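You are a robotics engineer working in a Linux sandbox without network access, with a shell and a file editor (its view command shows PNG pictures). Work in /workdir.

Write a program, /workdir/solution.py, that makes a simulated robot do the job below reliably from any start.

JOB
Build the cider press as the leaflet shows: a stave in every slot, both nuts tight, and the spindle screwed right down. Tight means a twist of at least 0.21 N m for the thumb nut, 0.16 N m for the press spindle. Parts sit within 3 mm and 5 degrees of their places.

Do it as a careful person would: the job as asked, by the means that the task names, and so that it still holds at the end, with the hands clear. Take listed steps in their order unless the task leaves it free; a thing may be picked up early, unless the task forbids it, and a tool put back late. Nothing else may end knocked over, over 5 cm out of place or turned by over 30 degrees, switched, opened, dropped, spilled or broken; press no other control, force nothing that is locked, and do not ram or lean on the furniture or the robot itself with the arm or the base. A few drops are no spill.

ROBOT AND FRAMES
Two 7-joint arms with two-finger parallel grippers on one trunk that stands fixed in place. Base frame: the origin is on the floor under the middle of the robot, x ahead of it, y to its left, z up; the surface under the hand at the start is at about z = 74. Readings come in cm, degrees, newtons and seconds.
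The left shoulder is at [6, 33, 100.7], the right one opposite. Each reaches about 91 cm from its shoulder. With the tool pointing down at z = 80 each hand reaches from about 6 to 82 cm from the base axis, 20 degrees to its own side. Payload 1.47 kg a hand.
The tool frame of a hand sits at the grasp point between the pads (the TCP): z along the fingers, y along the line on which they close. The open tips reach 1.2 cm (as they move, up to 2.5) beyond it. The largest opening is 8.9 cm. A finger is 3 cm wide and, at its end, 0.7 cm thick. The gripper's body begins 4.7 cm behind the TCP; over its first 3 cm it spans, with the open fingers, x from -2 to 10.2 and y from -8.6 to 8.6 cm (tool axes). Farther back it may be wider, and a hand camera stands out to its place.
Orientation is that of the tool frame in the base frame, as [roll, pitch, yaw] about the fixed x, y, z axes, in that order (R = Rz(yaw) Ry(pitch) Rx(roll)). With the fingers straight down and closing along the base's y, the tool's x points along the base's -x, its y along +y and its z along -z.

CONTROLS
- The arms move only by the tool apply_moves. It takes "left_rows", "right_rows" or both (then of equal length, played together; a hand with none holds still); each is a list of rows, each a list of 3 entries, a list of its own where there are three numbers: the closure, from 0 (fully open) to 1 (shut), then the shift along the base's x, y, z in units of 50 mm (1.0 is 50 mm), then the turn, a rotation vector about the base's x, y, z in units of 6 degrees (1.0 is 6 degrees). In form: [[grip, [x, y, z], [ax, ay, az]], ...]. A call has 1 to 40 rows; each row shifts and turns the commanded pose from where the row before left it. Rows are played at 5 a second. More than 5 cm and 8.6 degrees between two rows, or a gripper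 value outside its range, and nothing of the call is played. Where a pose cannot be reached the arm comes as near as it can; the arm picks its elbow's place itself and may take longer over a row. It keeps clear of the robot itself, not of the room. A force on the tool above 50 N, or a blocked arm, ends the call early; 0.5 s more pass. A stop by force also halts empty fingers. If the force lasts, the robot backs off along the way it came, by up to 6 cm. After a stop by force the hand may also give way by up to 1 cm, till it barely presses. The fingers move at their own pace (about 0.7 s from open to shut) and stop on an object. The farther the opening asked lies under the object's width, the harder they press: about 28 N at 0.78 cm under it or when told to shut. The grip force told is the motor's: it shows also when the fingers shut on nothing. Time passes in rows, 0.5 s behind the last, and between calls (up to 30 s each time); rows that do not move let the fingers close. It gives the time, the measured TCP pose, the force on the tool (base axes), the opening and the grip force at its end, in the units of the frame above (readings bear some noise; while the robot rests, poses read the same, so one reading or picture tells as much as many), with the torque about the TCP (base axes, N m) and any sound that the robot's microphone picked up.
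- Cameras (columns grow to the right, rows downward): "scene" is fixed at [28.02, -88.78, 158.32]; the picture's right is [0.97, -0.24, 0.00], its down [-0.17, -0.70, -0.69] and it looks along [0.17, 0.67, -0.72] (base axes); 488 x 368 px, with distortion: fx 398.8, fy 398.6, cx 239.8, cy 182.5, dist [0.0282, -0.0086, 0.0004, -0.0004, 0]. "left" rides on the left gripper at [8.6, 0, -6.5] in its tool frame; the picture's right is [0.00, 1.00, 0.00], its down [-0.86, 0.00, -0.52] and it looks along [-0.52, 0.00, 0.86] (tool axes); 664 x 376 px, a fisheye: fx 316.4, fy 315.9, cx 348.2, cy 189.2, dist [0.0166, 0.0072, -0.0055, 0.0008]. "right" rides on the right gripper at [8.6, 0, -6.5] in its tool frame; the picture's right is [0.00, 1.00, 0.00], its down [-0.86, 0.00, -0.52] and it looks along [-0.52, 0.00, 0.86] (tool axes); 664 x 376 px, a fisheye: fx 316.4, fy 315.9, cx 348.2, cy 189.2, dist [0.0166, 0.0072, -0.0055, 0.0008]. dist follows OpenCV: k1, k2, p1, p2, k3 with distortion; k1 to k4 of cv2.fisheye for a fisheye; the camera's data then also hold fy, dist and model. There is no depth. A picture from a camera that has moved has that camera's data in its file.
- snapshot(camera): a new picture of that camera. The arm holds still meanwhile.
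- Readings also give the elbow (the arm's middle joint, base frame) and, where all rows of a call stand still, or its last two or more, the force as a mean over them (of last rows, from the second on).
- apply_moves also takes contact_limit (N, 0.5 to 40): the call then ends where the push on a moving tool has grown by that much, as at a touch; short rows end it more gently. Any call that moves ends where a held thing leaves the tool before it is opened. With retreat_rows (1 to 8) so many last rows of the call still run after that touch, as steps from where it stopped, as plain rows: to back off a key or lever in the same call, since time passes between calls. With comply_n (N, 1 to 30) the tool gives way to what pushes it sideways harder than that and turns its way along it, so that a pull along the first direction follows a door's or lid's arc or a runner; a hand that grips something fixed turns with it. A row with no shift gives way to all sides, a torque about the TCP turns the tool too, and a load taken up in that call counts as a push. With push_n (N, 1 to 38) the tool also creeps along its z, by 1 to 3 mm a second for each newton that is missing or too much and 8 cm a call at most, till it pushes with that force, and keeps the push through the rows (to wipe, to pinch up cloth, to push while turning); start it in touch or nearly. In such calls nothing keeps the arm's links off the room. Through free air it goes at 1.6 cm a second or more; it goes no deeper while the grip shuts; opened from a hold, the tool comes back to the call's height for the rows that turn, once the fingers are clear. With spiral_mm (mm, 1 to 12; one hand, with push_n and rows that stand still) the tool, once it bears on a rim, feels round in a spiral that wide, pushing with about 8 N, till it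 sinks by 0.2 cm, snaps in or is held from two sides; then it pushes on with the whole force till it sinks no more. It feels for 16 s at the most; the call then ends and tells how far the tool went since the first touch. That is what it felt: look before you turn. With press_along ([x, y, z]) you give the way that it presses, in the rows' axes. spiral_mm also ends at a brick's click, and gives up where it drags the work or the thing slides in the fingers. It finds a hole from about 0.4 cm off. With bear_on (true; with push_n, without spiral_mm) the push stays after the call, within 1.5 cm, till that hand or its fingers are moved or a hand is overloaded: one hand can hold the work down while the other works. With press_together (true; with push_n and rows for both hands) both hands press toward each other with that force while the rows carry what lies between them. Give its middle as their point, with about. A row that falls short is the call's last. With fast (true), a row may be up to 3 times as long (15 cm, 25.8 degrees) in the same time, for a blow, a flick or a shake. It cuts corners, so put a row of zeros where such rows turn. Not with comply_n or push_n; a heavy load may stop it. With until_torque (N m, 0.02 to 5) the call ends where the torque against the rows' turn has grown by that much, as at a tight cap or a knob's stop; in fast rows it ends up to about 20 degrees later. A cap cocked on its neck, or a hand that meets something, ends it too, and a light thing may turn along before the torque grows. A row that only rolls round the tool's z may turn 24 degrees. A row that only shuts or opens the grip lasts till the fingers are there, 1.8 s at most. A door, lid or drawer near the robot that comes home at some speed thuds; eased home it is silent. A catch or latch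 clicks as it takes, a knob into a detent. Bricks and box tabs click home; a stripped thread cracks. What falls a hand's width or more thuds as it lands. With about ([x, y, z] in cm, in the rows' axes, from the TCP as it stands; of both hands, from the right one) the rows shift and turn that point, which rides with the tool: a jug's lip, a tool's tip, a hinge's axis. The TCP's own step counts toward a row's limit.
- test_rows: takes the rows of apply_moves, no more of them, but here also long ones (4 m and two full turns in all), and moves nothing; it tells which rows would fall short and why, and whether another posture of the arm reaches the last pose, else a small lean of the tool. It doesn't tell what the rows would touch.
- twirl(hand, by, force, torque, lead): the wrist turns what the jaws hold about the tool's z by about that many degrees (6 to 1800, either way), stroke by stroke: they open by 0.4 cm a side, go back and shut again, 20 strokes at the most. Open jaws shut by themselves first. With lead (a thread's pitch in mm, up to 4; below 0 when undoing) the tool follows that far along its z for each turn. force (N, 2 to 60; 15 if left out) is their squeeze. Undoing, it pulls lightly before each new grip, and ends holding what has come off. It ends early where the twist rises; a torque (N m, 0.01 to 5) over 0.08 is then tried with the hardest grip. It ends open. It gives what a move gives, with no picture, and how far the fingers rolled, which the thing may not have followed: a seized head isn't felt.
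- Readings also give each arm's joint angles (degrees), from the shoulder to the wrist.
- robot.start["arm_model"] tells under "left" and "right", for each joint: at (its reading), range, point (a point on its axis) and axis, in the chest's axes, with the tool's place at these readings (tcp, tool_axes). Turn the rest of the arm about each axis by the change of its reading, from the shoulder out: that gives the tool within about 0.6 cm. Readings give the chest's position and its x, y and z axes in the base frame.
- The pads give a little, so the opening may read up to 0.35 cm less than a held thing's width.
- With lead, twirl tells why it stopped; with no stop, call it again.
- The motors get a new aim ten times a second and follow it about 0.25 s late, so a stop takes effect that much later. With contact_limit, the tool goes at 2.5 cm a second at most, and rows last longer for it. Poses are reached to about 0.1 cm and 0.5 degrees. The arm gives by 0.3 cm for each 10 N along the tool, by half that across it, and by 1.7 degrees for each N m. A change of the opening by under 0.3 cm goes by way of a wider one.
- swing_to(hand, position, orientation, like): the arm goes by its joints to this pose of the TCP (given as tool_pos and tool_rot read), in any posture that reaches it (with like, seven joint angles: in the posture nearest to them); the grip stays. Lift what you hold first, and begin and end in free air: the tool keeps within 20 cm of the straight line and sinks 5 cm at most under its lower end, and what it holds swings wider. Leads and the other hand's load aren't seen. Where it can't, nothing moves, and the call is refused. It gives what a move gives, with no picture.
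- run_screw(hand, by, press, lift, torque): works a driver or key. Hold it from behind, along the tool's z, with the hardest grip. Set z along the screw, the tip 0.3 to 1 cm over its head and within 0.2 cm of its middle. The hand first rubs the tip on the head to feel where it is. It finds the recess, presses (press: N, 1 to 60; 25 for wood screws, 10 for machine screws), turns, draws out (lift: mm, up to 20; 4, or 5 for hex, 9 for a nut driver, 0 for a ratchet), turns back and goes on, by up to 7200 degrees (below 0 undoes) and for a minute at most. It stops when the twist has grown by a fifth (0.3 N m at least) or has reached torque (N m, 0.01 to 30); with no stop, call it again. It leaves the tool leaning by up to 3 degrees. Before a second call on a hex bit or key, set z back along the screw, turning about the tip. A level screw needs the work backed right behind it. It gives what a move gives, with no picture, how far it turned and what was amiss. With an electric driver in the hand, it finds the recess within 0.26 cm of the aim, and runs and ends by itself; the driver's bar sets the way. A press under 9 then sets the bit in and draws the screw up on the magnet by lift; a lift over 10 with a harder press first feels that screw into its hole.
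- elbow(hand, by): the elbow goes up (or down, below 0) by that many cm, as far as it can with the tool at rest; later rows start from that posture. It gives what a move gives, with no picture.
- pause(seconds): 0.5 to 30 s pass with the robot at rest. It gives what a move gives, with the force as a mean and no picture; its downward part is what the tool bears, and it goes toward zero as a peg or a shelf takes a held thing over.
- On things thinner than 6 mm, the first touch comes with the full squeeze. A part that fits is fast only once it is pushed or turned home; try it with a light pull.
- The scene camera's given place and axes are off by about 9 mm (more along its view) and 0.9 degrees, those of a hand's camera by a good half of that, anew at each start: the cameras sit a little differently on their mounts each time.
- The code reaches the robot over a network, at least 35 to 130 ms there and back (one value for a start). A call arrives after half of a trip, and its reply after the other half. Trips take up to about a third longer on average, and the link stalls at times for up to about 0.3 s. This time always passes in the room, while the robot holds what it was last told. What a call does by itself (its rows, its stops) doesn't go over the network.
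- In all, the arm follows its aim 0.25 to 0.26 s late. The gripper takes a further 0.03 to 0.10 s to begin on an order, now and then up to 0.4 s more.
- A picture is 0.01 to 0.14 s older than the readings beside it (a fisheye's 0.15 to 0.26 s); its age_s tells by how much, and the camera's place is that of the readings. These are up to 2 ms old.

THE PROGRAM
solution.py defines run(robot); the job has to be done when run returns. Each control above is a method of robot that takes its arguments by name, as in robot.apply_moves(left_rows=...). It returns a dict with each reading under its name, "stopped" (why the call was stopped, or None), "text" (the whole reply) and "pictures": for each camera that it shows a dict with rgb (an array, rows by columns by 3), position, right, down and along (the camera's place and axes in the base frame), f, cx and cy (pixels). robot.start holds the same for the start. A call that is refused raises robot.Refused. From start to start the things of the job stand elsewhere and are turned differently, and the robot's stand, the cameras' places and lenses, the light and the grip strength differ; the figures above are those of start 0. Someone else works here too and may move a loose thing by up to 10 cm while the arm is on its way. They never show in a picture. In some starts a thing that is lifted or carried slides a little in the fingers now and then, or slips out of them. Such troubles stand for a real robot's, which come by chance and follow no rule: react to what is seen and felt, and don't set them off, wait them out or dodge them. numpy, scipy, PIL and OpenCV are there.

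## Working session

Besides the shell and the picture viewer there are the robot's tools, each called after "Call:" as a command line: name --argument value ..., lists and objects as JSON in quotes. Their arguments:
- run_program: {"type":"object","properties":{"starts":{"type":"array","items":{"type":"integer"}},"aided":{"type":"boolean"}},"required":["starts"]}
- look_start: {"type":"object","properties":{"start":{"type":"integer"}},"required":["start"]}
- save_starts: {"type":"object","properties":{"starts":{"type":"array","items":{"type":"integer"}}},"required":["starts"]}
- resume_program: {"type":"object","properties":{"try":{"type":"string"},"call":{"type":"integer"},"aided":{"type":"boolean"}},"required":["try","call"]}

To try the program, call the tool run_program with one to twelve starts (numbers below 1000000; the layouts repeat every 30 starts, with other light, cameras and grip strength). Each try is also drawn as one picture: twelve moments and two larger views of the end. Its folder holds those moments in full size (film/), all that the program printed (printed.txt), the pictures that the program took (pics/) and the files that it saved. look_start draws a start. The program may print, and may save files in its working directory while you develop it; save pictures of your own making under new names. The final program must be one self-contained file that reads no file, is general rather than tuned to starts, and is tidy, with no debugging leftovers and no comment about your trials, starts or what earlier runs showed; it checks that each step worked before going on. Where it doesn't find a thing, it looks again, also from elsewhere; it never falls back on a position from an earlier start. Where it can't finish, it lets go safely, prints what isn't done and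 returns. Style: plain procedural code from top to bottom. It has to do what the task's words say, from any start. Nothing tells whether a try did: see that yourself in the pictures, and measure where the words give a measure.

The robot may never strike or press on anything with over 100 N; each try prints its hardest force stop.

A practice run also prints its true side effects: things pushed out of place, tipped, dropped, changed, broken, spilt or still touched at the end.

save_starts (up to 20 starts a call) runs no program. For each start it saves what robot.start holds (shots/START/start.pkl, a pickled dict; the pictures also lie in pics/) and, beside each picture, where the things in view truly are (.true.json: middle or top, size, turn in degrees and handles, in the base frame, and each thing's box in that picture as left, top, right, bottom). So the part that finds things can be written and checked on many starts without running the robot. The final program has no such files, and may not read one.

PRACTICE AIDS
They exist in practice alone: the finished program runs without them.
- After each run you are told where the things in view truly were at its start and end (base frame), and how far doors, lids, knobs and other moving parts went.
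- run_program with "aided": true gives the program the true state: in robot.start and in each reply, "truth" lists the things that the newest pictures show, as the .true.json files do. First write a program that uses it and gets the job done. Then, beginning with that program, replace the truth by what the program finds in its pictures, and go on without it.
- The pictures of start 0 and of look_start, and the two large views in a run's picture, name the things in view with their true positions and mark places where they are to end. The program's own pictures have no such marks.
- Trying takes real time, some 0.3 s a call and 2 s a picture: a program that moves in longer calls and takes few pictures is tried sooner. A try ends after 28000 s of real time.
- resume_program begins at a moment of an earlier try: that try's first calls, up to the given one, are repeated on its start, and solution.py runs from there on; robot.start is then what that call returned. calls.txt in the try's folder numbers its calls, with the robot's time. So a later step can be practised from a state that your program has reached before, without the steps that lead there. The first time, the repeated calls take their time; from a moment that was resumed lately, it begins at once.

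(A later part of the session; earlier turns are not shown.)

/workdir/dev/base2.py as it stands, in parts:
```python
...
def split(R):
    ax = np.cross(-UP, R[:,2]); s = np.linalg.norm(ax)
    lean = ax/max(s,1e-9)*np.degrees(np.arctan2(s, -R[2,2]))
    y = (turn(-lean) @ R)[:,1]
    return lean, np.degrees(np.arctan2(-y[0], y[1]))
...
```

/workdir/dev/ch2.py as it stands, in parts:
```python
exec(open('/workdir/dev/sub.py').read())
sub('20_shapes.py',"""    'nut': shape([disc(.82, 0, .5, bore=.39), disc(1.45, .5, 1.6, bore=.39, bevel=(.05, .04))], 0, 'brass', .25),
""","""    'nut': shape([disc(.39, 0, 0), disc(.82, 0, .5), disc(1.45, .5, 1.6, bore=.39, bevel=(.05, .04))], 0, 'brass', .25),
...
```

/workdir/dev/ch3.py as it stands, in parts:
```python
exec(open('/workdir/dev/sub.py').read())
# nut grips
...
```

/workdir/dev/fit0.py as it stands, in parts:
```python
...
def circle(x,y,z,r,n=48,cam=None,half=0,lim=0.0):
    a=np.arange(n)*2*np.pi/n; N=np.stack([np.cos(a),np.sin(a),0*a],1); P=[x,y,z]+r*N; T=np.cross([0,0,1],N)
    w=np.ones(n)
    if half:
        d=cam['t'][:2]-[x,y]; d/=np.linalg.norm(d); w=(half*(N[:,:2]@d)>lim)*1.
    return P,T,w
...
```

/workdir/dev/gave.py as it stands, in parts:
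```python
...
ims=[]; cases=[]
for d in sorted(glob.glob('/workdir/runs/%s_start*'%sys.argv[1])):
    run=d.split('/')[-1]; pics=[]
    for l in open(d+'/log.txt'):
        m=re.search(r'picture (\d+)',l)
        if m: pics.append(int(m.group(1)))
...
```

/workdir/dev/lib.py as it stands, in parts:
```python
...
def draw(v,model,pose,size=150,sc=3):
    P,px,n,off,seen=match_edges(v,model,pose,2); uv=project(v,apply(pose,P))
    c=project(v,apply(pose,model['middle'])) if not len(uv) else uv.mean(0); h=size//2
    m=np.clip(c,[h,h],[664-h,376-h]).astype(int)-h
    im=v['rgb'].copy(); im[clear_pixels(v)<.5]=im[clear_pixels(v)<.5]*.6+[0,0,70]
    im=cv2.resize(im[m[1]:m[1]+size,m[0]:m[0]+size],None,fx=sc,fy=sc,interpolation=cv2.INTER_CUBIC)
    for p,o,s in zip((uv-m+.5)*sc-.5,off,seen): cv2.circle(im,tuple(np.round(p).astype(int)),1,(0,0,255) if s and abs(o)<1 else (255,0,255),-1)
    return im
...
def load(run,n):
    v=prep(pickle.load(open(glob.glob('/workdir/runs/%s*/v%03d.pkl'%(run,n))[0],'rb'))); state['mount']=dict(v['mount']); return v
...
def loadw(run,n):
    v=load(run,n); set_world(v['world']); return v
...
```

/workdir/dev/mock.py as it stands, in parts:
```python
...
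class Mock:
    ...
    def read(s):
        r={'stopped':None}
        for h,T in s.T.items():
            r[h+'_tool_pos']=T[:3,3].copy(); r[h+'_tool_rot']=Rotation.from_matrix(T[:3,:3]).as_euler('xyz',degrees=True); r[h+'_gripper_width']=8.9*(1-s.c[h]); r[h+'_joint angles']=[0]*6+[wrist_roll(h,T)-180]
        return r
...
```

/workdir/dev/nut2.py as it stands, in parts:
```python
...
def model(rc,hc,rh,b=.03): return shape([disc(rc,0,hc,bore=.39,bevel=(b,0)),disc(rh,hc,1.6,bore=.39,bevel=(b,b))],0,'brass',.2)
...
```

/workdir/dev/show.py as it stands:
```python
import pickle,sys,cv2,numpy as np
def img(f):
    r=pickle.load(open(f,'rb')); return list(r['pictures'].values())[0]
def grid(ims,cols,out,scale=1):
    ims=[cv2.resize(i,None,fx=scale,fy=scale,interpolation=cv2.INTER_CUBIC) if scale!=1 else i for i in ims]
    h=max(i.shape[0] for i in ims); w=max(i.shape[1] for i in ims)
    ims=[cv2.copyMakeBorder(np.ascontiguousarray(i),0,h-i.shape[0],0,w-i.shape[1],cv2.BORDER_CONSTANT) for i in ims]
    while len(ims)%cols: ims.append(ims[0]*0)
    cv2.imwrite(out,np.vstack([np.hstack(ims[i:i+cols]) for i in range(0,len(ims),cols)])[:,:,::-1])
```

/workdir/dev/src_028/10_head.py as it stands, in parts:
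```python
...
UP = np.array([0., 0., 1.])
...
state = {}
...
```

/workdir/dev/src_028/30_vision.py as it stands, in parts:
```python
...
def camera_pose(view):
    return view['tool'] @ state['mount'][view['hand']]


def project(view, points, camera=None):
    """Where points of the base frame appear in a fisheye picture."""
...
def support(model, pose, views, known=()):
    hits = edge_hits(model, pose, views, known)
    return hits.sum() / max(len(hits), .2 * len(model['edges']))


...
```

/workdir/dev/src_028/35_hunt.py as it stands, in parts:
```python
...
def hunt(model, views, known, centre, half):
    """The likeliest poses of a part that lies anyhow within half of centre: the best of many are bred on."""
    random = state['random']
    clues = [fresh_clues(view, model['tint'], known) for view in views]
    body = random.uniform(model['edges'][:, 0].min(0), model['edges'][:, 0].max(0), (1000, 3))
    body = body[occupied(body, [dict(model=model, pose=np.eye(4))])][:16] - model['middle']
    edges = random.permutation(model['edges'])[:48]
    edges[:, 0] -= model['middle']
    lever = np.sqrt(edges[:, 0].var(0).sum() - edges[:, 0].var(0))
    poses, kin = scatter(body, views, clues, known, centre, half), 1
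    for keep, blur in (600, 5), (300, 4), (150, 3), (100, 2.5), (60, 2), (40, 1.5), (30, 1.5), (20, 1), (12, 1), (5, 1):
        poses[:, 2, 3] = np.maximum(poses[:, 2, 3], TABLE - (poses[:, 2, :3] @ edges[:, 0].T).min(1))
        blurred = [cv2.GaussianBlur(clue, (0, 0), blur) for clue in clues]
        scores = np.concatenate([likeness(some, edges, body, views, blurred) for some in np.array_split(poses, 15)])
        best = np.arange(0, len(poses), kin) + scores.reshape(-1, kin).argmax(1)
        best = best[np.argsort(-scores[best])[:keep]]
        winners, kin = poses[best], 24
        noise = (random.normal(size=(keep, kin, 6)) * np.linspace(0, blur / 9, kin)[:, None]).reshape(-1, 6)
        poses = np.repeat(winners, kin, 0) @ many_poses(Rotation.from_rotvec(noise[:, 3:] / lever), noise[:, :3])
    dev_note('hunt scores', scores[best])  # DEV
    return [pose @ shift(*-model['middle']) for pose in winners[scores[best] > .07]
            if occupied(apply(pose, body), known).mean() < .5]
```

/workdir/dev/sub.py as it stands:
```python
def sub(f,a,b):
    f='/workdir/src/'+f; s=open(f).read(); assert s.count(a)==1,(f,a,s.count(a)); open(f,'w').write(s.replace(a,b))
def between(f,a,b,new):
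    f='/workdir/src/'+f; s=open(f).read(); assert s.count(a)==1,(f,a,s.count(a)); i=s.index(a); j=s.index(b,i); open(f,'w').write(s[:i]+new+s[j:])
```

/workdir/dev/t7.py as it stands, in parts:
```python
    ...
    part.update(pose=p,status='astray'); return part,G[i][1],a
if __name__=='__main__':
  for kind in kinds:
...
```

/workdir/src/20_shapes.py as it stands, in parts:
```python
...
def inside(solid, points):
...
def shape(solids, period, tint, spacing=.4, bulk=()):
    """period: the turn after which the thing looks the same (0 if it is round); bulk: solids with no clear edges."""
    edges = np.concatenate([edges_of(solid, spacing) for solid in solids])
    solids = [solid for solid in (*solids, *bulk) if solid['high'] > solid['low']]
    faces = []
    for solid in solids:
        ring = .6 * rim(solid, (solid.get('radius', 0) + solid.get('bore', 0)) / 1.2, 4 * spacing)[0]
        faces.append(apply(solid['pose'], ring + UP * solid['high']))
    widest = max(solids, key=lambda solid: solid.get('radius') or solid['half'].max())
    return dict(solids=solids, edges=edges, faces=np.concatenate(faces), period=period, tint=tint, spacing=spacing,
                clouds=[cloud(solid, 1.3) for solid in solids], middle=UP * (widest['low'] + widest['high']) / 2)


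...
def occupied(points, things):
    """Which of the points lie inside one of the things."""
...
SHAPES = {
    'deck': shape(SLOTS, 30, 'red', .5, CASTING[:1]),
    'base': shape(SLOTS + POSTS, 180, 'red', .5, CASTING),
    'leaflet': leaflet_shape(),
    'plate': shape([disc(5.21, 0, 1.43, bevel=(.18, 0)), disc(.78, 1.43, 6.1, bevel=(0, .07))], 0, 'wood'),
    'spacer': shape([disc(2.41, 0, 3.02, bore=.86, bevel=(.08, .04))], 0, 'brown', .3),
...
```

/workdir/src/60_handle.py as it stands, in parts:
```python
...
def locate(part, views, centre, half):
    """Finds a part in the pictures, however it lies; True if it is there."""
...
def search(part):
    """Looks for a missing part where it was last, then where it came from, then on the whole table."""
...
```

View /tmp/t7.png

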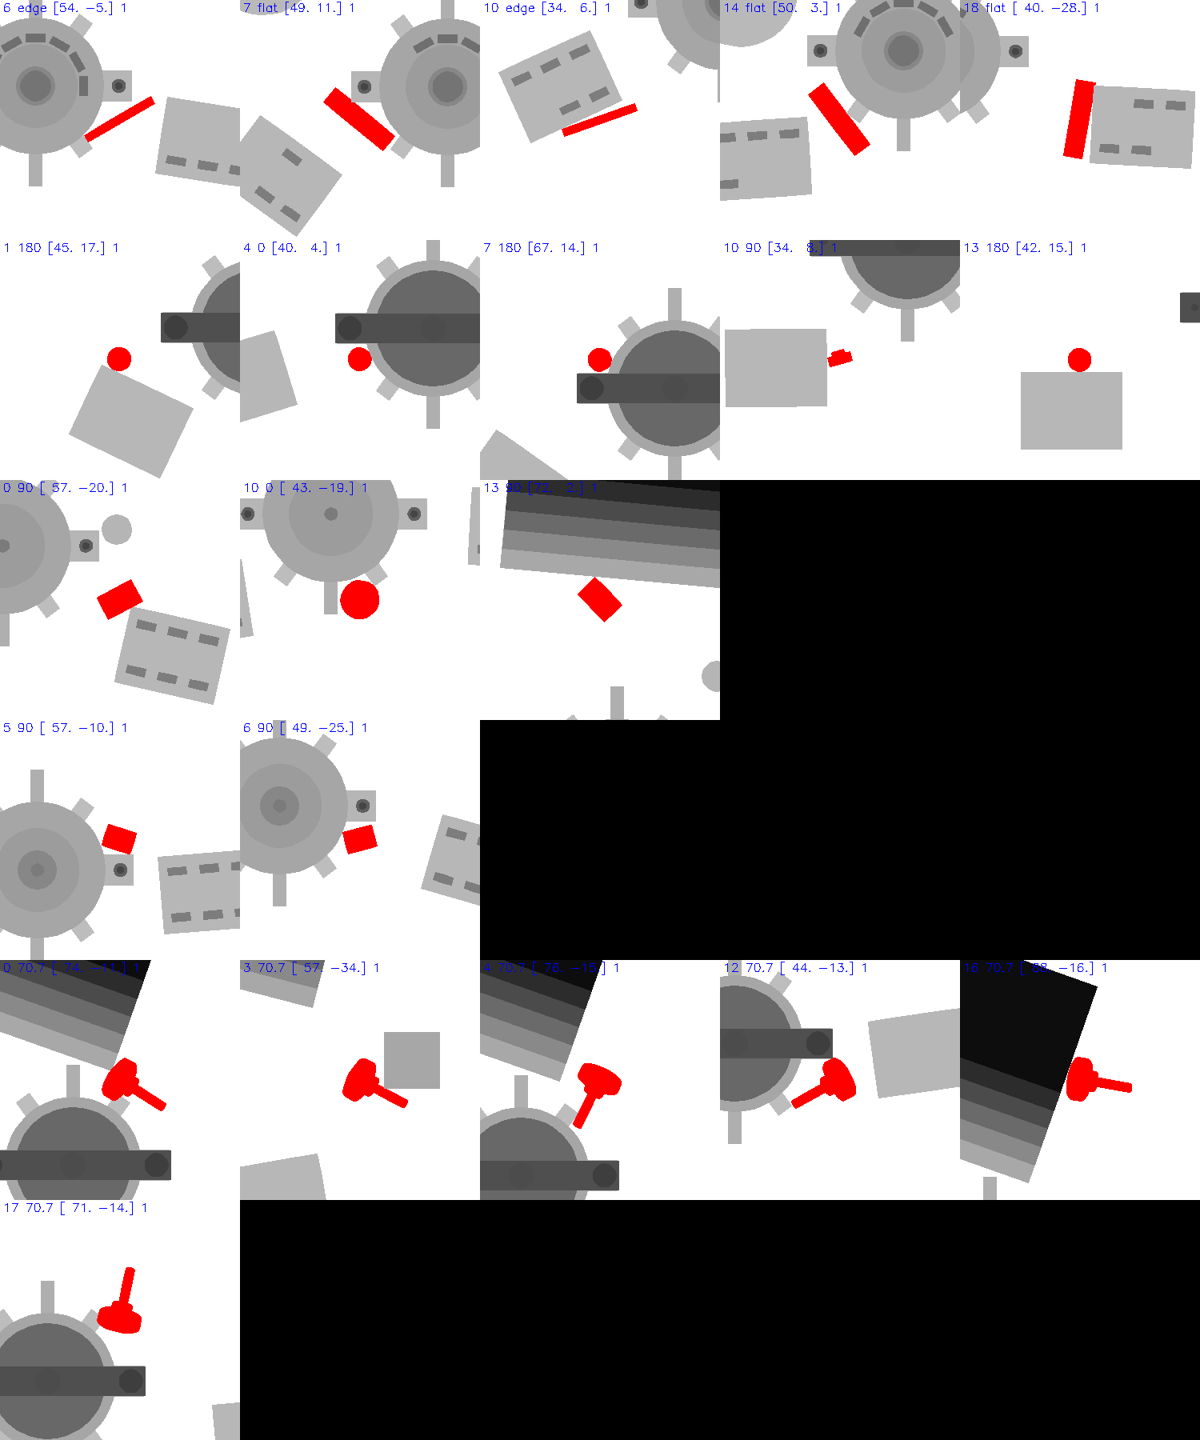

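```bash
cd /workdir; for d in runs/029_start*; do echo "== $d"; awk '/PLAN spindle/{p=1} p' $d/log.txt | grep -E "PLAN|locate|MISHAP|gripped|check|GAVE|slide|slid " | cut -c1-150 | head -22; done 2>/dev/null | head -190
```

```text
== runs/029_start180
[261 553s] PLAN spindle right 1.0 4.86 1.6 lead 3.4 leans [0, 0] [  53.5   -10.     88.25   -0.     -0.   -179.98]
[273 604s] gripped 4.85 27.9 [-0.8, -0.9, 0.8]
[276 611s] MISHAP the spindle has slipped out of the fingers
[294 637s] locate spindle 0.58 [ 75.2  -13.25  76.72] tilt 71.2
[314 681s] locate spindle 0.65 [ 75.19 -13.27  76.79] tilt 70.4
[314 681s] GAVE UP no hand can bring the spindle to its place
== runs/029_start181
[326 672s] PLAN spindle right 1.8 4.86 1.6 lead 3.4 leans [10, 10] [  58.5     4.99   88.25   -0.     -0.   -119.96]
[338 695s] gripped 4.82 24.2 [-0.3, 0.2, 3.2]
[341 701s] MISHAP the spindle has slipped out of the fingers
[358 725s] locate spindle 0.59 [63.18 -6.09 76.62] tilt 70.2
[358 725s] PLAN spindle right 2.7 1.15 1.6 lead 0.0 leans [13, 13] [ 54.59 -33.36  74.44 -94.5  -21.86 136.82]
[364 746s] gripped 1.32 23.9 [1.7, -0.9, 0.0]
[371 763s] slide 0.12 [-1.5, -0.1, -0.9] [0.03, -0.04, 0.01]
[374 766s] check spindle 0.62 [-0.03  0.02  0.   -0.    0.   -0.24]
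[392 791s] locate spindle 0.63 [ 48.03 -34.2   76.59] tilt 70.8
[392 791s] PLAN spindle right 4.8 5.38 1.6 lead 3.4 leans [17, 54] [ 58.5    4.99  88.25   0.     0.   -59.96]
[398 815s] gripped 5.2 23.5 [0.1, -1.1, -0.1]
[406 837s] slide -0.01 [-0.3, 0.0, -0.5] [-0.03, 0.02, -0.01]
[409 840s] check spindle 0.52 [-0.18 -0.13  0.    0.    0.   -0.05]
== runs/029_start182
[329 666s] PLAN spindle right 1.3 4.86 1.6 lead 3.4 leans [0, 0] [  48.5   -10.     88.25   -0.     -0.   -179.97]
[341 688s] gripped 4.86 27.9 [-0.7, -0.5, 2.5]
[344 697s] MISHAP the spindle has slipped out of the fingers
[363 730s] locate spindle 0.69 [ 60.63 -33.6   76.59] tilt 70.1
[379 758s] locate spindle 0.68 [ 60.66 -33.6   76.56] tilt 71.1
[379 758s] PLAN spindle right 3.8 5.38 1.6 lead 3.4 leans [38, 33] [ 48.5  -10.    88.25   0.     0.   120.03]
[385 784s] gripped 5.27 27.6 [0.7, 0.4, 0.0]
[393 804s] slide 0.04 [0.6, -0.4, 0.6] [-0.2, 0.02, 0.01]
[396 807s] check spindle 0.68 [ 0.14  0.12  0.    0.    0.   -1.03]
== runs/029_start198
[459 983s] PLAN spindle right 1.5 4.86 1.6 lead 3.4 leans [0, 0] [  43.5    -5.     88.25   -0.     -0.   -119.99]
[471 1007s] gripped 4.87 27.8 [-0.7, -0.1, -0.3]
[474 1013s] MISHAP the spindle has slipped out of the fingers
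[492 1038s] locate spindle 0.38 [ 47.34 -41.63  75.54] tilt 8.1
[508 1070s] locate spindle 0.08 [ 46.76 -34.89  83.2 ] tilt 2.5
[541 1131s] locate spindle 0.45 [68.33 -4.16 78.65] tilt 90.1
[570 1191s] locate spindle 0.79 [ 47.53 -41.17  76.56] tilt 73.3
[586 1229s] locate spindle 0.6 [ 47.54 -41.23  76.58] tilt 70.8
[586 1229s] PLAN spindle right 4.2 1.15 1.6 lead 0.0 leans [29, 29] [ 58.63 -26.46  74.45 -88.42 -20.61 122.17]
[592 1255s] gripped 1.36 28.2 [0.0, -0.2, -0.3]
[597 1264s] slide 2.46 [-0.1, 0.7, 0.1] [0.02, -0.01, -0.01]
[599 1265s] slid -0.19 0.57
[602 1270s] slide 2.41 [-0.3, -0.5, 0.7] [-0.04, 0.0, -0.02]
[604 1271s] slid -0.27 0.31
[607 1275s] slide 2.41 [1.0, 0.3, 0.2] [-0.02, -0.04, -0.02]
[609 1276s] slid -0.52 0.41
[612 1281s] slide 2.42 [-0.4, -0.2, 0.4] [-0.05, -0.02, -0.02]
[614 1282s] slid -0.57 0.5
[617 1286s] slide 2.44 [0.3, -0.6, -0.3] [0.0, 0.01, -0.01]
[619 1288s] slid -0.26 0.36
[620 1290s] MISHAP the spindle does not go into its place
[625 1300s] slide 2.44 [0.0, -0.4, 0.4] [-0.1, -0.04, -0.03]
== runs/029_start199
[493 1052s] PLAN spindle right 2.0 4.86 1.6 lead 3.4 leans [10, 10] [  63.5     5.     88.25   -0.     -0.   -120.  ]
[502 1067s] gripped 4.85 23.4 [0.6, 0.7, 0.7]
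[505 1076s] MISHAP the spindle has slipped out of the fingers
[524 1108s] locate spindle 0.62 [69.56 -1.22 80.53] tilt 23.5
[524 1108s] GAVE UP no hand can bring the spindle to its place
== runs/029_start201
[491 994s] PLAN spindle right 1.0 4.86 1.6 lead 3.4 leans [0, 0] [  48.51   -0.     88.25   -0.     -0.   -119.94]
[503 1046s] gripped 4.85 20.3 [0.0, 0.0, 0.4]
[506 1053s] MISHAP the spindle has slipped out of the fingers
[528 1081s] locate spindle 0.63 [ 57.31 -14.54  76.57] tilt 70.8
[528 1081s] PLAN spindle right 5.3 5.38 1.6 lead 3.4 leans [38, 33] [ 48.51  -0.    88.25   0.     0.   120.06]
[538 1114s] gripped 5.22 20.0 [-0.6, 0.3, 0.0]
[544 1133s] slide 0.24 [0.2, -0.7, -0.9] [0.01, 0.02, -0.04]
[547 1137s] check spindle 0.67 [ 0.14  0.13  0.    0.    0.   -0.79]
== runs/029_start203
[559 1149s] PLAN spindle right 1.1 4.86 1.6 lead 3.4 leans [0, 0] [  48.49   -0.     88.25   -0.     -0.   -119.98]
[567 1162s] MISHAP the spindle is not where it was
[585 1187s] locate spindle 0.87 [ 62.   -49.84  80.99] tilt 1.7
[585 1187s] PLAN spindle right 1.1 4.86 1.6 lead 3.4 leans [2, 0] [  48.49   -0.     88.25   -0.     -0.   -119.98]
[591 1208s] gripped 4.85 27.9 [-0.4, 0.6, 0.1]
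[594 1215s] MISHAP the spindle has slipped out of the fingers
[612 1239s] locate spindle 0.71 [ 60.36 -29.66  76.59] tilt 71.0
[612 1239s] GAVE UP no hand can bring the spindle to its place
== runs/029_start204
[790 1520s] PLAN spindle right 1.3 4.86 1.6 lead 3.4 leans [0, 0] [  48.47   -5.     88.25   -0.     -0.   -119.95]
[802 1546s] gripped 4.83 27.7 [0.1, 0.2, 0.2]
[805 1553s] MISHAP the spindle has slipped out of the fingers
[823 1586s] locate spindle 0.69 [ 52.5  -21.07  76.72] tilt 70.4
[823 1586s] PLAN spindle right 1.6 1.15 1.6 lead 0.0 leans [10, 10] [ 50.2  -44.33  74.45 -85.8   -5.95 110.8 ]
[833 1619s] gripped 1.33 27.9 [1.0, 0.3, -0.2]
[842 1632s] slide -0.04 [0.2, -0.1, -2.3] [-0.03, -0.08, 0.02]
[845 1636s] check spindle 0.62 [ 0.15  0.07 -0.   -0.   -0.   -0.46]
[863 1662s] locate spindle 0.63 [ 44.08 -42.04  76.66] tilt 70.9
[863 1662s] PLAN spindle right 5.3 5.38 1.6 lead 3.4 leans [17, 54] [ 48.47  -5.    88.25   0.     0.   120.05]
[869 1688s] gripped 5.21 27.8 [-0.1, -0.5, -0.6]
[876 1707s] slide 0.01 [0.4, -0.3, -0.1] [0.2, -0.03, -0.04]
[879 1711s] check spindle 0.38 [-0.51 -0.22  0.    0.    0.   -0.35]
[897 1737s] locate spindle 0.18 [48.89 -5.34 95.52] tilt 0.8
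[913 1767s] locate spindle 0.0 [48.9  -5.33 95.29] tilt 0.1
[943 1823s] locate spindle 0.61 [48.54 -4.99 95.37] tilt 3.2
[960 1864s] locate spindle 0.65 [48.46 -4.95 95.26] tilt 1.5
== runs/029_start205
[411 822s] PLAN spindle right 1.1 4.86 1.6 lead 3.4 leans [0, 0] [  53.5    -5.01   88.25   -0.     -0.   -119.97]
[423 845s] gripped 4.84 27.7 [1.0, 0.6, 0.0]
[426 853s] MISHAP the spindle has slipped out of the fingers
[444 877s] locate spindle 0.67 [55.86 -7.56 85.15] tilt 27.0
[444 877s] PLAN spindle right 3.9 5.38 1.6 lead 3.4 leans [10, 33] [ 53.5   -5.01  88.25   0.     0.   120.03]
[450 903s] gripped 5.24 28.0 [-2.0, 0.7, 0.5]
[458 921s] slide -0.58 [0.6, 0.1, -2.2] [-0.03, -0.01, 0.03]
[461 924s] check spindle 0.12 [0.17 0.11 0.   0.   0.   0.43]
[479 949s] locate spindle 0.21 [53.34 -4.92 95.12] tilt 1.0
[498 980s] locate spindle 0.18 [53.38 -4.96 95.31] tilt 1.6
[531 1036s] locate spindle 0.3 [55.91 -7.59 85.17] tilt 27.8
[560 1094s] locate spindle 0.27 [55.9  -7.62 84.96] tilt 28.4
[560 1094s] GAVE UP the spindle is nowhere to be seen
== runs/029_start206
[354 716s] PLAN spindle right 1.5 4.86 1.6 lead 3.4 leans [0, 0] [  53.5    -0.01   88.25   -0.     -0.   -119.97]
[366 739s] gripped 4.84 27.3 [-1.1, 0.8, 0.6]
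[369 748s] MISHAP the spindle has slipped out of the fingers
[388 774s] locate spindle 0.49 [ 59.15 -10.99  76.75] tilt 47.3
[404 807s] locate spindle 0.0 [58.16 -9.9  95.92] tilt 0.3
[434 862s] locate spindle 0.24 [58.14 -9.85 95.78] tilt 0.9
[463 920s] locate spindle 0.72 [ 59.02 -10.55  76.75] tilt 72.1
[479 958s] locate spindle 0.63 [ 58.99 -10.58  76.81] tilt 70.7
[479 958s] GAVE UP no hand can bring the spindle to its place
== runs/029_start207
== runs/029_start209
[469 1009s] PLAN spindle right 0.7 4.86 1.6 lead 3.4 leans [0, 0] [  43.5     0.     88.25   -0.     -0.   -119.96]
[480 1057s] MISHAP the spindle is not where it was
[498 1086s] locate spindle 0.88 [ 54.58 -27.55  80.97] tilt 2.4
[498 1086s] PLAN spindle right 0.7 4.86 1.6 lead 3.4 leans [2, 0] [  43.5     0.     88.25   -0.     -0.   -119.96]
[504 1110s] gripped 4.88 24.8 [-0.1, -0.4, -0.1]
[507 1117s] MISHAP the spindle has slipped out of the fingers
[525 1142s] locate spindle 0.38 [ 55.18 -18.53  75.3 ] tilt 11.3
[541 1173s] locate spindle 0.64 [ 54.88 -17.82  76.6 ] tilt 71.7
[541 1173s] PLAN spindle right 5.3 5.38 1.6 lead 3.4 leans [10, 62] [ 43.5    0.    88.25   0.     0.   120.04]
[547 1199s] gripped 5.23 25.4 [0.5, -0.6, -0.1]
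[553 1216s] slide 0.06 [-0.3, 0.1, -3.0] [0.02, -0.07, -0.04]
[556 1220s] check spindle 0.57 [-0.07  0.05  0.    0.    0.    0.52]
```

```bash
cd /workdir; cat > /tmp/s1.py <<'E'
exec(open('/workdir/dev/lib.py').read())
def dev_note(*a): pass
ims=[]
for run,kind,n,i,pose in pickle.load(open('dev/stuck029.pkl','rb')):
    if kind=='spindle' and abs(pose[2,2]-.33)<.05 and run[-3:] in('180','198','206'):
        V=[load(run,k) for k in range(n-4,n+1)]
        print(run,[round(support(SHAPES[kind],pose,[v]),2) for v in V])
        ims+=[draw(v,SHAPES[kind],pose,120,3) for v in V]
grid(ims,5,'/tmp/a.png')
E
python3 /tmp/s1.py; grep -h '"name"' -A12 shots/0/pics/*scene*.true.json | tr -d '\n ' | sed 's/"name"/\n/g' | cut -c1-220 | grep -iE "spindle|thrust|nut"
```

```text
029_start180 [0.7, 0.67, 0.67, 0.59, 0.63]
029_start198 [0.41, 0.46, 0.57, 0.61, 0.54]
029_start206 [0.62, 0.59, 0.64, 0.73, 0.58]
:"ironthrustblock","centre":[34.8,-35.8,75.6],"size":[3.8,3.8,3.2],"yaw":-171.0,"tilt":0,"foot_top_z":[74.0,77.2],"box":[206,251,223,269]},{
```

View /tmp/a.png

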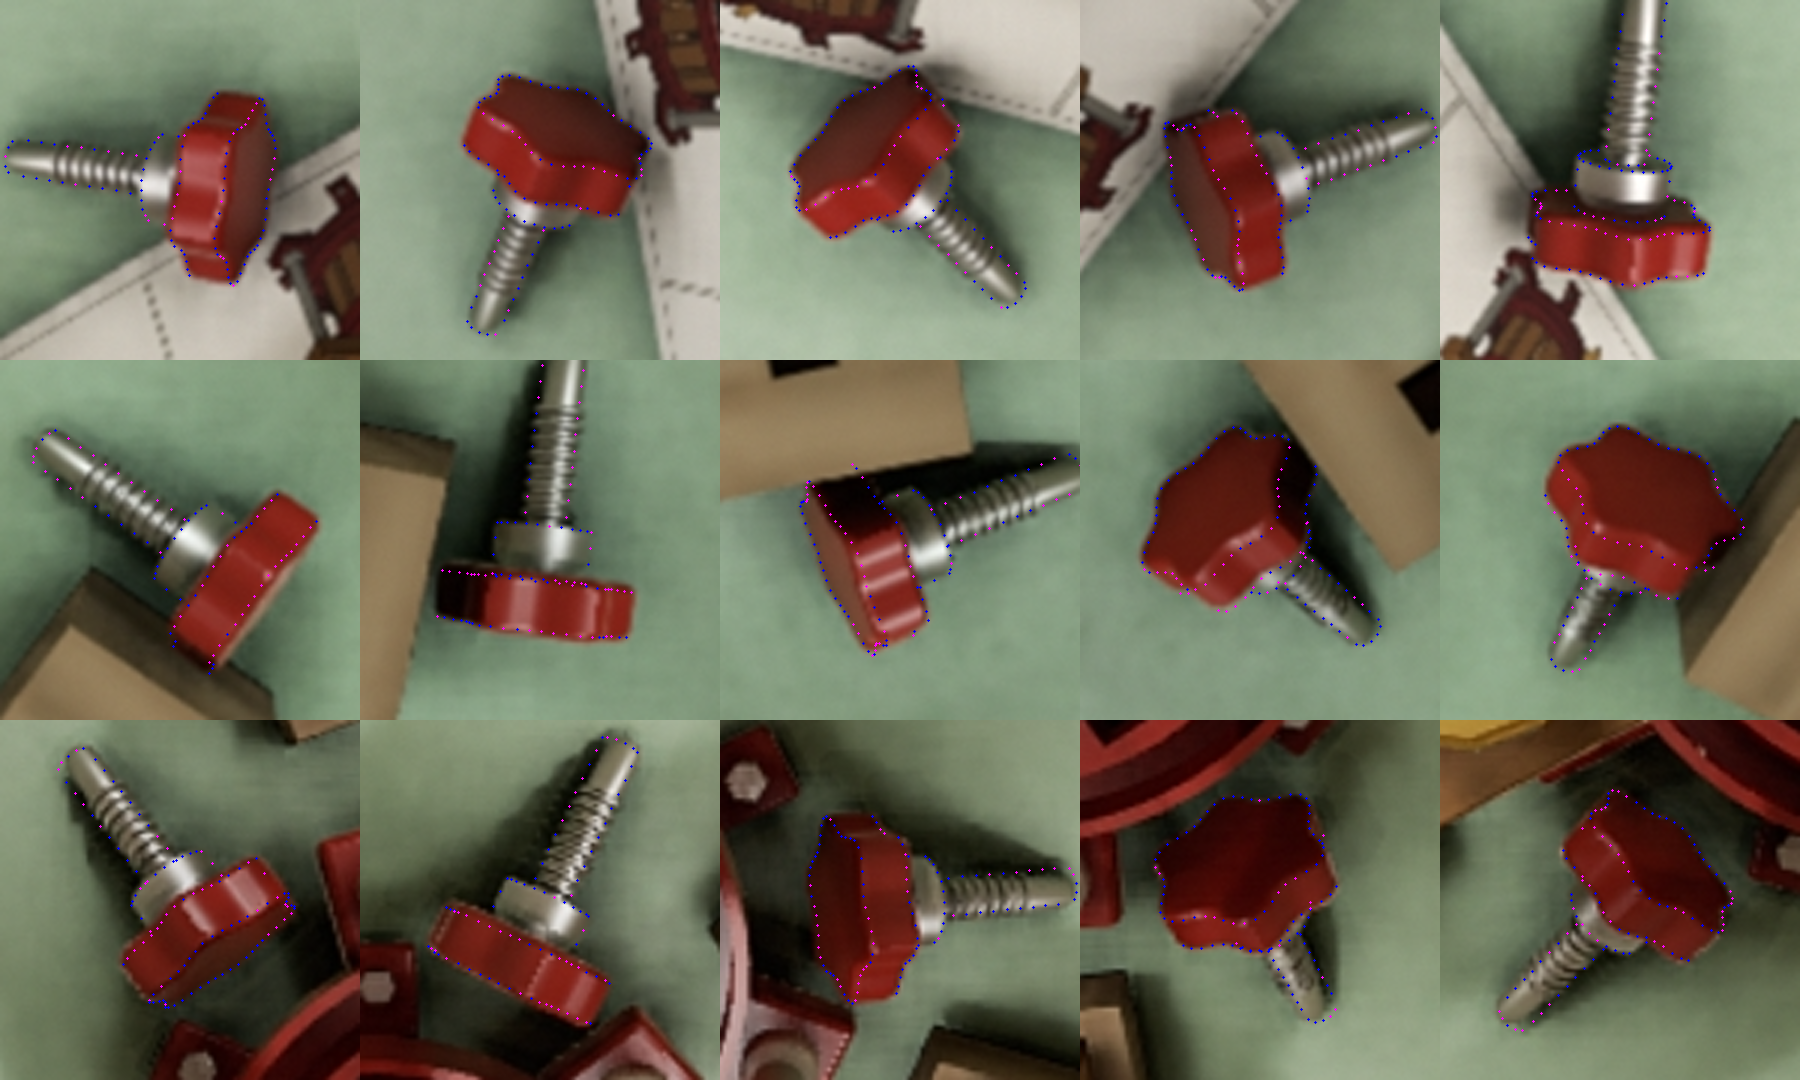

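```bash
cd /workdir; cat > dev/loc.py <<'E'
# replays the locate calls of a run: python3 dev/loc.py RUN maxsupport [kind]
exec(open('/workdir/dev/lib.py').read())
import re
notes=[]
def dev_note(*a): notes.append(a)
def calls(run):
    for d in sorted(glob.glob('/workdir/runs/%s_start*'%run)):
        r=d.split('/')[-1]; pics=[]; prev=None
        for l in open(d+'/log.txt'):
            m=re.search(r'picture (\d+)',l)
            if m: pics.append(int(m.group(1)))
            elif '] locate' in l:
                kind=re.search(r'locate ([a-z ]+) [01]',l).group(1); sup=float(re.search(r'locate [a-z ]+ ([01]\.\d+)',l).group(1))
                c=np.array([float(x) for x in l.split('[')[2].split(']')[0].split()]); tilt=float(l.split('tilt')[1])
                yield r,kind,pics,sup,c,tilt; pics=[]
            elif 'MISHAP' in l or '] check' in l or 'GAVE' in l: pics=[]
def replay(r,kind,pics):
    V=[load(r,n) for n in pics]; loadw(r,pics[-1])
    part=[t for t in state['things'] if t['kind']==kind and t['status']=='missing'][0]
    if len(V)>5: centre,half=state['base']['pose'][:3,3],60.
    else:
        A=0;b=0
        for v in V:
            C=camera_pose(v); d=C[:3,:3]@[0,-.15,1]; d/=np.linalg.norm(d); P=np.eye(3)-np.outer(d,d); A=A+P; b=b+P@C[:3,3]
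        centre,half=np.linalg.solve(A,b),20.
    notes.clear(); ok=locate(part,V,centre,half); n=[a for a in notes if a[0]=='locate'][-1]
    return ok,n[2],n[3],n[5],centre,V,part
if __name__=='__main__':
    for r,kind,pics,sup,c,tilt in calls(sys.argv[1]):
        if sup<=float(sys.argv[2]) and (len(sys.argv)<4 or kind in sys.argv[3:]) and len(pics)>1:
            t0=time.time(); ok,s,m,t,centre,V,part=replay(r,kind,pics)
            print(r[9:],kind,pics[0],len(pics),'centre',centre.round(),'| was',sup,c.round(1),round(tilt),'| now',s,m.round(1),round(t),'%.0fs'%(time.time()-t0),flush=True)
E
cp -r src /tmp/src_before; cat > /tmp/e.py <<'E'
exec(open('/workdir/dev/sub.py').read())
sub('20_shapes.py',"""middle=UP * (widest['low'] + widest['high']) / 2)""","""widest=widest,
                middle=UP * (widest['low'] + widest['high']) / 2)""")
sub('35_hunt.py',"""body = body[occupied(body, [dict(model=model, pose=np.eye(4))])][:16] - model['middle']""","""body = body[inside(model['widest'], body)][:16] - model['middle']""")
E
python3 /tmp/e.py; python3 dev/loc.py 029 .58
```

```text
180 spindle 53 5 centre [ 62. -15.  83.] | was 0.58 [ 75.2 -13.2  76.7] 71 | now 0.6 [ 75.1 -13.2  76.9] 70 12s
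198 spindle 87 5 centre [ 47. -35.  83.] | was 0.38 [ 47.3 -41.6  75.5] 8 | now 0.66 [ 47.5 -41.2  76.7] 71 11s
198 spindle 92 5 centre [ 52. -55.  76.] | was 0.08 [ 46.8 -34.9  83.2] 2 | now 0.42 [ 47.3 -40.9  76.5] 65 10s
198 spindle 97 8 centre [44. -5. 74.] | was 0.45 [68.3 -4.2 78.6] 90 | now 0.47 [68.9 -4.3 78.1] 78 17s
199 nut 60 5 centre [67.  5. 80.] | was 0.38 [66.5  4.  83. ] 76 | now 0.33 [66.5  4.1 83. ] 77 10s
199 nut 65 5 centre [75. 55. 73.] | was 0.0 [66.9  5.1 94. ] 0 | now 0.0 [66.9  5.1 94. ] 0 9s
203 nut 67 5 centre [49. -9. 81.] | was 0.0 [48.9 -9.3 95. ] 0 | now 0.0 [48.9 -9.3 95. ] 0 10s
203 nut 72 5 centre [69. 47. 74.] | was 0.52 [48.  28.7 75.2] 49 | now 0.52 [48.7 28.8 75.8] 44 8s
203 nut 77 5 centre [48. 29. 76.] | was 0.4 [47.9 21.1 78.3] 82 | now 0.34 [48.  28.6 75.4] 54 10s
204 nut 121 5 centre [52. -5. 80.] | was 0.4 [51.5 -5.3 93.6] 2 | now 0.48 [49.7 -1.2 88.1] 98 12s
204 spindle 151 5 centre [49. -5. 80.] | was 0.18 [48.9 -5.3 95.5] 1 | now 0.32 [40.6 -5.5 78.7] 78 13s
204 spindle 156 5 centre [ 50. -44.  73.] | was 0.0 [48.9 -5.3 95.3] 0 | now 0.0 [48.9 -5.3 95.3] 0 12s
205 spindle 87 5 centre [54. -5. 79.] | was 0.21 [53.3 -4.9 95.1] 1 | now 0.21 [53.3 -4.9 95.1] 1 12s
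205 spindle 92 5 centre [ 57. -10.  77.] | was 0.18 [53.4 -5.  95.3] 2 | now 0.18 [53.4 -5.  95.3] 2 12s
205 spindle 97 8 centre [53. -5. 74.] | was 0.3 [55.9 -7.6 85.2] 28 | now 0.42 [60.2 -6.8 78.8] 90 24s
205 spindle 105 8 centre [53. -5. 74.] | was 0.27 [55.9 -7.6 85. ] 28 | now 0.46 [60.3 -3.6 78.9] 88 27s
206 spindle 69 5 centre [ 58. -10.  81.] | was 0.49 [ 59.2 -11.   76.8] 47 | now 0.68 [ 59.  -10.6  76.8] 70 16s
206 spindle 74 5 centre [ 64. -51.  74.] | was 0.0 [58.2 -9.9 95.9] 0 | now 0.0 [58.2 -9.9 95.9] 0 11s
206 spindle 79 8 centre [53. -0. 74.] | was 0.24 [58.1 -9.8 95.8] 1 | now 0.71 [ 59.  -10.6  76.7] 71 22s
209 nut 71 5 centre [48.  2. 81.] | was 0.21 [47.9  2.4 93.6] 6 | now 0.21 [47.9  2.4 93.6] 6 11s
209 nut 76 5 centre [36. 44. 74.] | was 0.0 [48.   2.4 93.6] 2 | now 0.0 [48.   2.3 93.6] 2 10s
209 spindle 101 5 centre [ 55. -12.  81.] | was 0.38 [ 55.2 -18.5  75.3] 11 | now 0.75 [ 54.9 -17.8  76.5] 71 14s
```

```bash
cd /workdir; for s in 199 203 204 209; do echo == $s; grep -E "PLAN nut|locate nut|MISHAP the nut|check nut|DEV DROP" runs/029_start$s/log.txt | awk '/PLAN nut/{p=1} p' | cut -c1-130 | head -24; done; cat > /tmp/s2.py <<'E'
exec(open('/workdir/dev/lib.py').read())
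ims=[]
for run,ns,c in (('029_start199',range(60,65),[66.5,4,83]),('029_start203',range(77,82),[48,28.7,75.3]),('029_start204',range(121,126),[51.5,-5.3,88]),('029_start209',range(71,76),[47.9,2.4,88])):
    for n in ns:
        v=load(run,n); p=project(v,np.array(c,float)); h=150; m=np.clip(p,[h,h],[664-h,376-h]).astype(int)-h
        im=v['rgb'][m[1]:m[1]+2*h,m[0]:m[0]+2*h].copy(); im=np.clip(255*(im/255)**.7,0,255).astype(np.uint8); cv2.circle(im,tuple((p-m).astype(int)),3,(0,255,255),1); ims.append(im)
grid(ims,5,'/tmp/a.png')
E
python3 /tmp/s2.py
```

```text
== 199
[242 518s] PLAN nut left 1.0 2.9 1.6 lead 0.6 leans [0, 0] [ 63.5  15.4  92.    0.    0.  165. ]
[253 541s] DEV DROP at [  63.16   29.76   79.04 -179.8     1.25   -0.16] 11 16
[254 542s] MISHAP the nut has slipped out of the fingers
[272 567s] locate nut 0.92 [62.72 36.88 75.04] tilt 4.5
[272 567s] PLAN nut left 1.3 2.9 1.6 lead 0.6 leans [14, 10] [ 63.5  15.4  92.    0.    0.  165. ]
[289 611s] check nut 0.87 [-0.04 -0.02  0.    0.    0.    0.  ]
[289 611s] PLAN nut left 1.9 2.9 1.6 lead 0.6 leans [10, 10] [ 63.5  -5.4  92.    0.    0.  150. ]
[300 634s] DEV DROP at [ 66.53   5.2   96.11 174.45 -34.36  14.4 ] 22 27
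[301 636s] MISHAP the nut has slipped out of the fingers
[319 663s] locate nut 0.38 [66.46  4.01 82.95] tilt 76.1
[336 698s] locate nut 0.0 [66.89  5.06 94.04] tilt 0.4
[366 753s] locate nut 0.8 [70.08 18.63 74.51] tilt 172.0
[386 801s] locate nut 0.77 [70.01 18.56 74.45] tilt 178.2
[386 801s] PLAN nut left 1.3 2.9 1.6 lead 0.0 leans [9, 8] [ 57.97  42.    75.61 179.68   8.25   2.89]
[403 862s] check nut 0.66 [ 0.1  -0.03  0.    0.   -0.   -0.  ]
[421 887s] locate nut 0.75 [58.14 41.97 74.51] tilt 177.3
[421 887s] PLAN nut left 4.8 2.9 1.6 lead 0.0 leans [58, 33] [  50.99   43.64   75.41 -116.4    20.53  116.4 ]
[437 937s] check nut 0.38 [-0.09 -0.06 -0.    0.    0.   -0.  ]
[455 962s] locate nut 0.84 [49.8  43.66 75.39] tilt 90.1
[455 962s] PLAN nut left 5.9 2.9 1.6 lead 0.0 leans [28, 62] [ 50.  -8.  74.   0.   0. 160.]
[472 1008s] check nut 0.79 [-0.03 -0.05  0.    0.    0.   -0.  ]
[472 1008s] PLAN nut right 0.9 2.9 1.6 lead 0.6 leans [0, 0] [  63.5   -5.4   92.    -0.    -0.  -150. ]
[493 1052s] check nut 0.86 [ 0.03 -0.03  0.    0.    0.    0.  ]
[504 1075s] DEV DROP at [  64.73    2.59  101.3  -155.05  -81.56  -12.95] 22 27
== 203
[289 592s] PLAN nut left 0.9 2.9 1.6 lead 0.6 leans [0, 0] [ 48.49  10.4   92.     0.     0.   150.02]
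[303 618s] DEV DROP at [ 52.75  34.86  78.97 179.33  14.27   0.01] 4 9
[304 619s] MISHAP the nut has slipped out of the fingers
[322 644s] locate nut 0.91 [49.15 41.25 75.02] tilt 3.4
[322 644s] PLAN nut left 0.7 2.9 1.6 lead 0.6 leans [3, 0] [ 48.49  10.4   92.     0.     0.   150.02]
[337 683s] check nut 0.86 [-0.03 -0.03  0.    0.    0.    0.  ]
[337 683s] PLAN nut left 1.3 2.9 1.6 lead 0.6 leans [0, 0] [ 48.5  -10.4   92.     0.     0.   135.02]
[348 707s] DEV DROP at [  48.94   -9.33   96.79 -167.06   66.82    0.29] 28 33
[349 709s] MISHAP the nut has slipped out of the fingers
[370 743s] locate nut 0.0 [48.92 -9.3  94.98] tilt 0.1
[390 780s] locate nut 0.52 [48.02 28.67 75.25] tilt 49.2
[406 809s] locate nut 0.4 [47.86 21.08 78.28] tilt 81.6
[436 863s] locate nut 0.75 [ 69.53 -18.25  74.55] tilt 173.8
[452 906s] locate nut 0.71 [ 69.51 -18.34  74.52] tilt 175.1
[452 906s] PLAN nut right 5.8 2.9 1.6 lead 0.0 leans [33, 23] [ 60.09 -17.98  75.68 176.99  28.56  -7.68]
[473 973s] check nut 0.8 [ 0.12  0.11  0.   -0.   -0.    0.  ]
[491 998s] locate nut 0.79 [ 60.29 -18.03  74.49] tilt 178.0
[491 998s] PLAN nut right 6.0 2.9 1.6 lead 0.0 leans [55, 33] [ 44.52 -33.09  75.41  90.73  52.38 -90.73]
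[507 1050s] check nut 0.42 [-0.02 -0.02  0.    0.    0.   -0.  ]
[525 1073s] locate nut 0.76 [ 44.3  -34.14  75.37] tilt 90.1
[525 1073s] PLAN nut right 6.5 2.9 1.6 lead 0.0 leans [57, 33] [ 42. -42.  74.   0.   0. 160.]
[541 1119s] check nut 0.92 [ 0.04  0.05  0.    0.    0.   -0.  ]
[541 1119s] PLAN nut right 0.7 2.9 1.6 lead 0.6 leans [0, 0] [  48.5   -10.4    92.     -0.     -0.   -149.98]
[559 1149s] check nut 0.82 [ 0.02 -0.02  0.    0.    0.   -0.  ]
== 204
[654 1239s] PLAN nut left 1.1 2.9 1.6 lead 0.6 leans [0, 0] [ 48.47   5.4   92.     0.     0.   150.05]
[668 1269s] DEV DROP at [  48.44   17.     88.66 -177.16   30.44   -0.54] 10 15
[669 1271s] MISHAP the nut has slipped out of the fingers
[687 1297s] locate nut 0.93 [48.84 18.48 75.03] tilt 4.0
[687 1297s] PLAN nut left 0.8 2.9 1.6 lead 0.6 leans [6, 10] [ 48.47   5.4   92.     0.     0.   150.05]
[704 1339s] check nut 0.91 [-0.06  0.01  0.    0.    0.    0.  ]
[704 1339s] PLAN nut left 1.2 2.9 1.6 lead 0.6 leans [0, 0] [ 48.48 -15.4   92.     0.     0.   135.05]
[715 1364s] DEV DROP at [  51.48   -5.33   95.75 -171.83   52.53    0.01] 23 28
[716 1366s] MISHAP the nut has slipped out of the fingers
[733 1395s] locate nut 0.4 [51.53 -5.31 93.6 ] tilt 2.0
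[753 1437s] locate nut 0.92 [69.38 23.31 75.08] tilt 2.3
[769 1468s] locate nut 0.89 [69.39 23.29 75.08] tilt 1.8
[769 1468s] PLAN nut left 1.4 2.9 1.6 lead 0.6 leans [8, 10] [ 48.48 -15.4   92.     0.     0.    45.05]
[790 1520s] check nut 0.88 [-0.06 -0.01  0.    0.    0.   -0.  ]
[804 1552s] DEV DROP at [  53.14  -20.34   98.86 -175.64  -39.26   -0.15] 13 18
== 209
[300 675s] PLAN nut left 0.8 2.9 1.6 lead 0.6 leans [0, 0] [ 43.5   10.4   92.     0.     0.   150.04]
[314 705s] DEV DROP at [  42.83   16.32   96.71 -175.84   37.06   -0.1 ] 16 21
[315 706s] MISHAP the nut has slipped out of the fingers
[333 732s] locate nut 0.93 [36.36 25.01 75.04] tilt 1.7
[349 762s] locate nut 0.84 [36.35 24.99 75.04] tilt 2.6
[349 762s] PLAN nut left 0.8 2.9 1.6 lead 0.6 leans [7, 10] [ 43.5   10.4   92.     0.     0.   150.04]
[370 810s] check nut 0.88 [-0.01 -0.    0.    0.    0.    0.  ]
[370 810s] PLAN nut left 1.6 2.9 1.6 lead 0.6 leans [10, 10] [ 43.51 -10.4   92.     0.     0.   135.04]
[381 836s] DEV DROP at [  48.37    2.11   95.61 -170.92   44.91   12.92] 25 30
[382 837s] MISHAP the nut has slipped out of the fingers
[403 866s] locate nut 0.21 [47.93  2.35 93.64] tilt 6.4
[420 901s] locate nut 0.0 [48.    2.35 93.6 ] tilt 1.5
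[453 964s] locate nut 0.89 [67.89  8.88 75.27] tilt 26.9
[469 1009s] locate nut 0.92 [67.91  8.83 75.27] tilt 27.1
[506 1115s] DEV DROP at [ 54.79 -11.56  88.47 154.09  92.22  -1.99] 4 9
```

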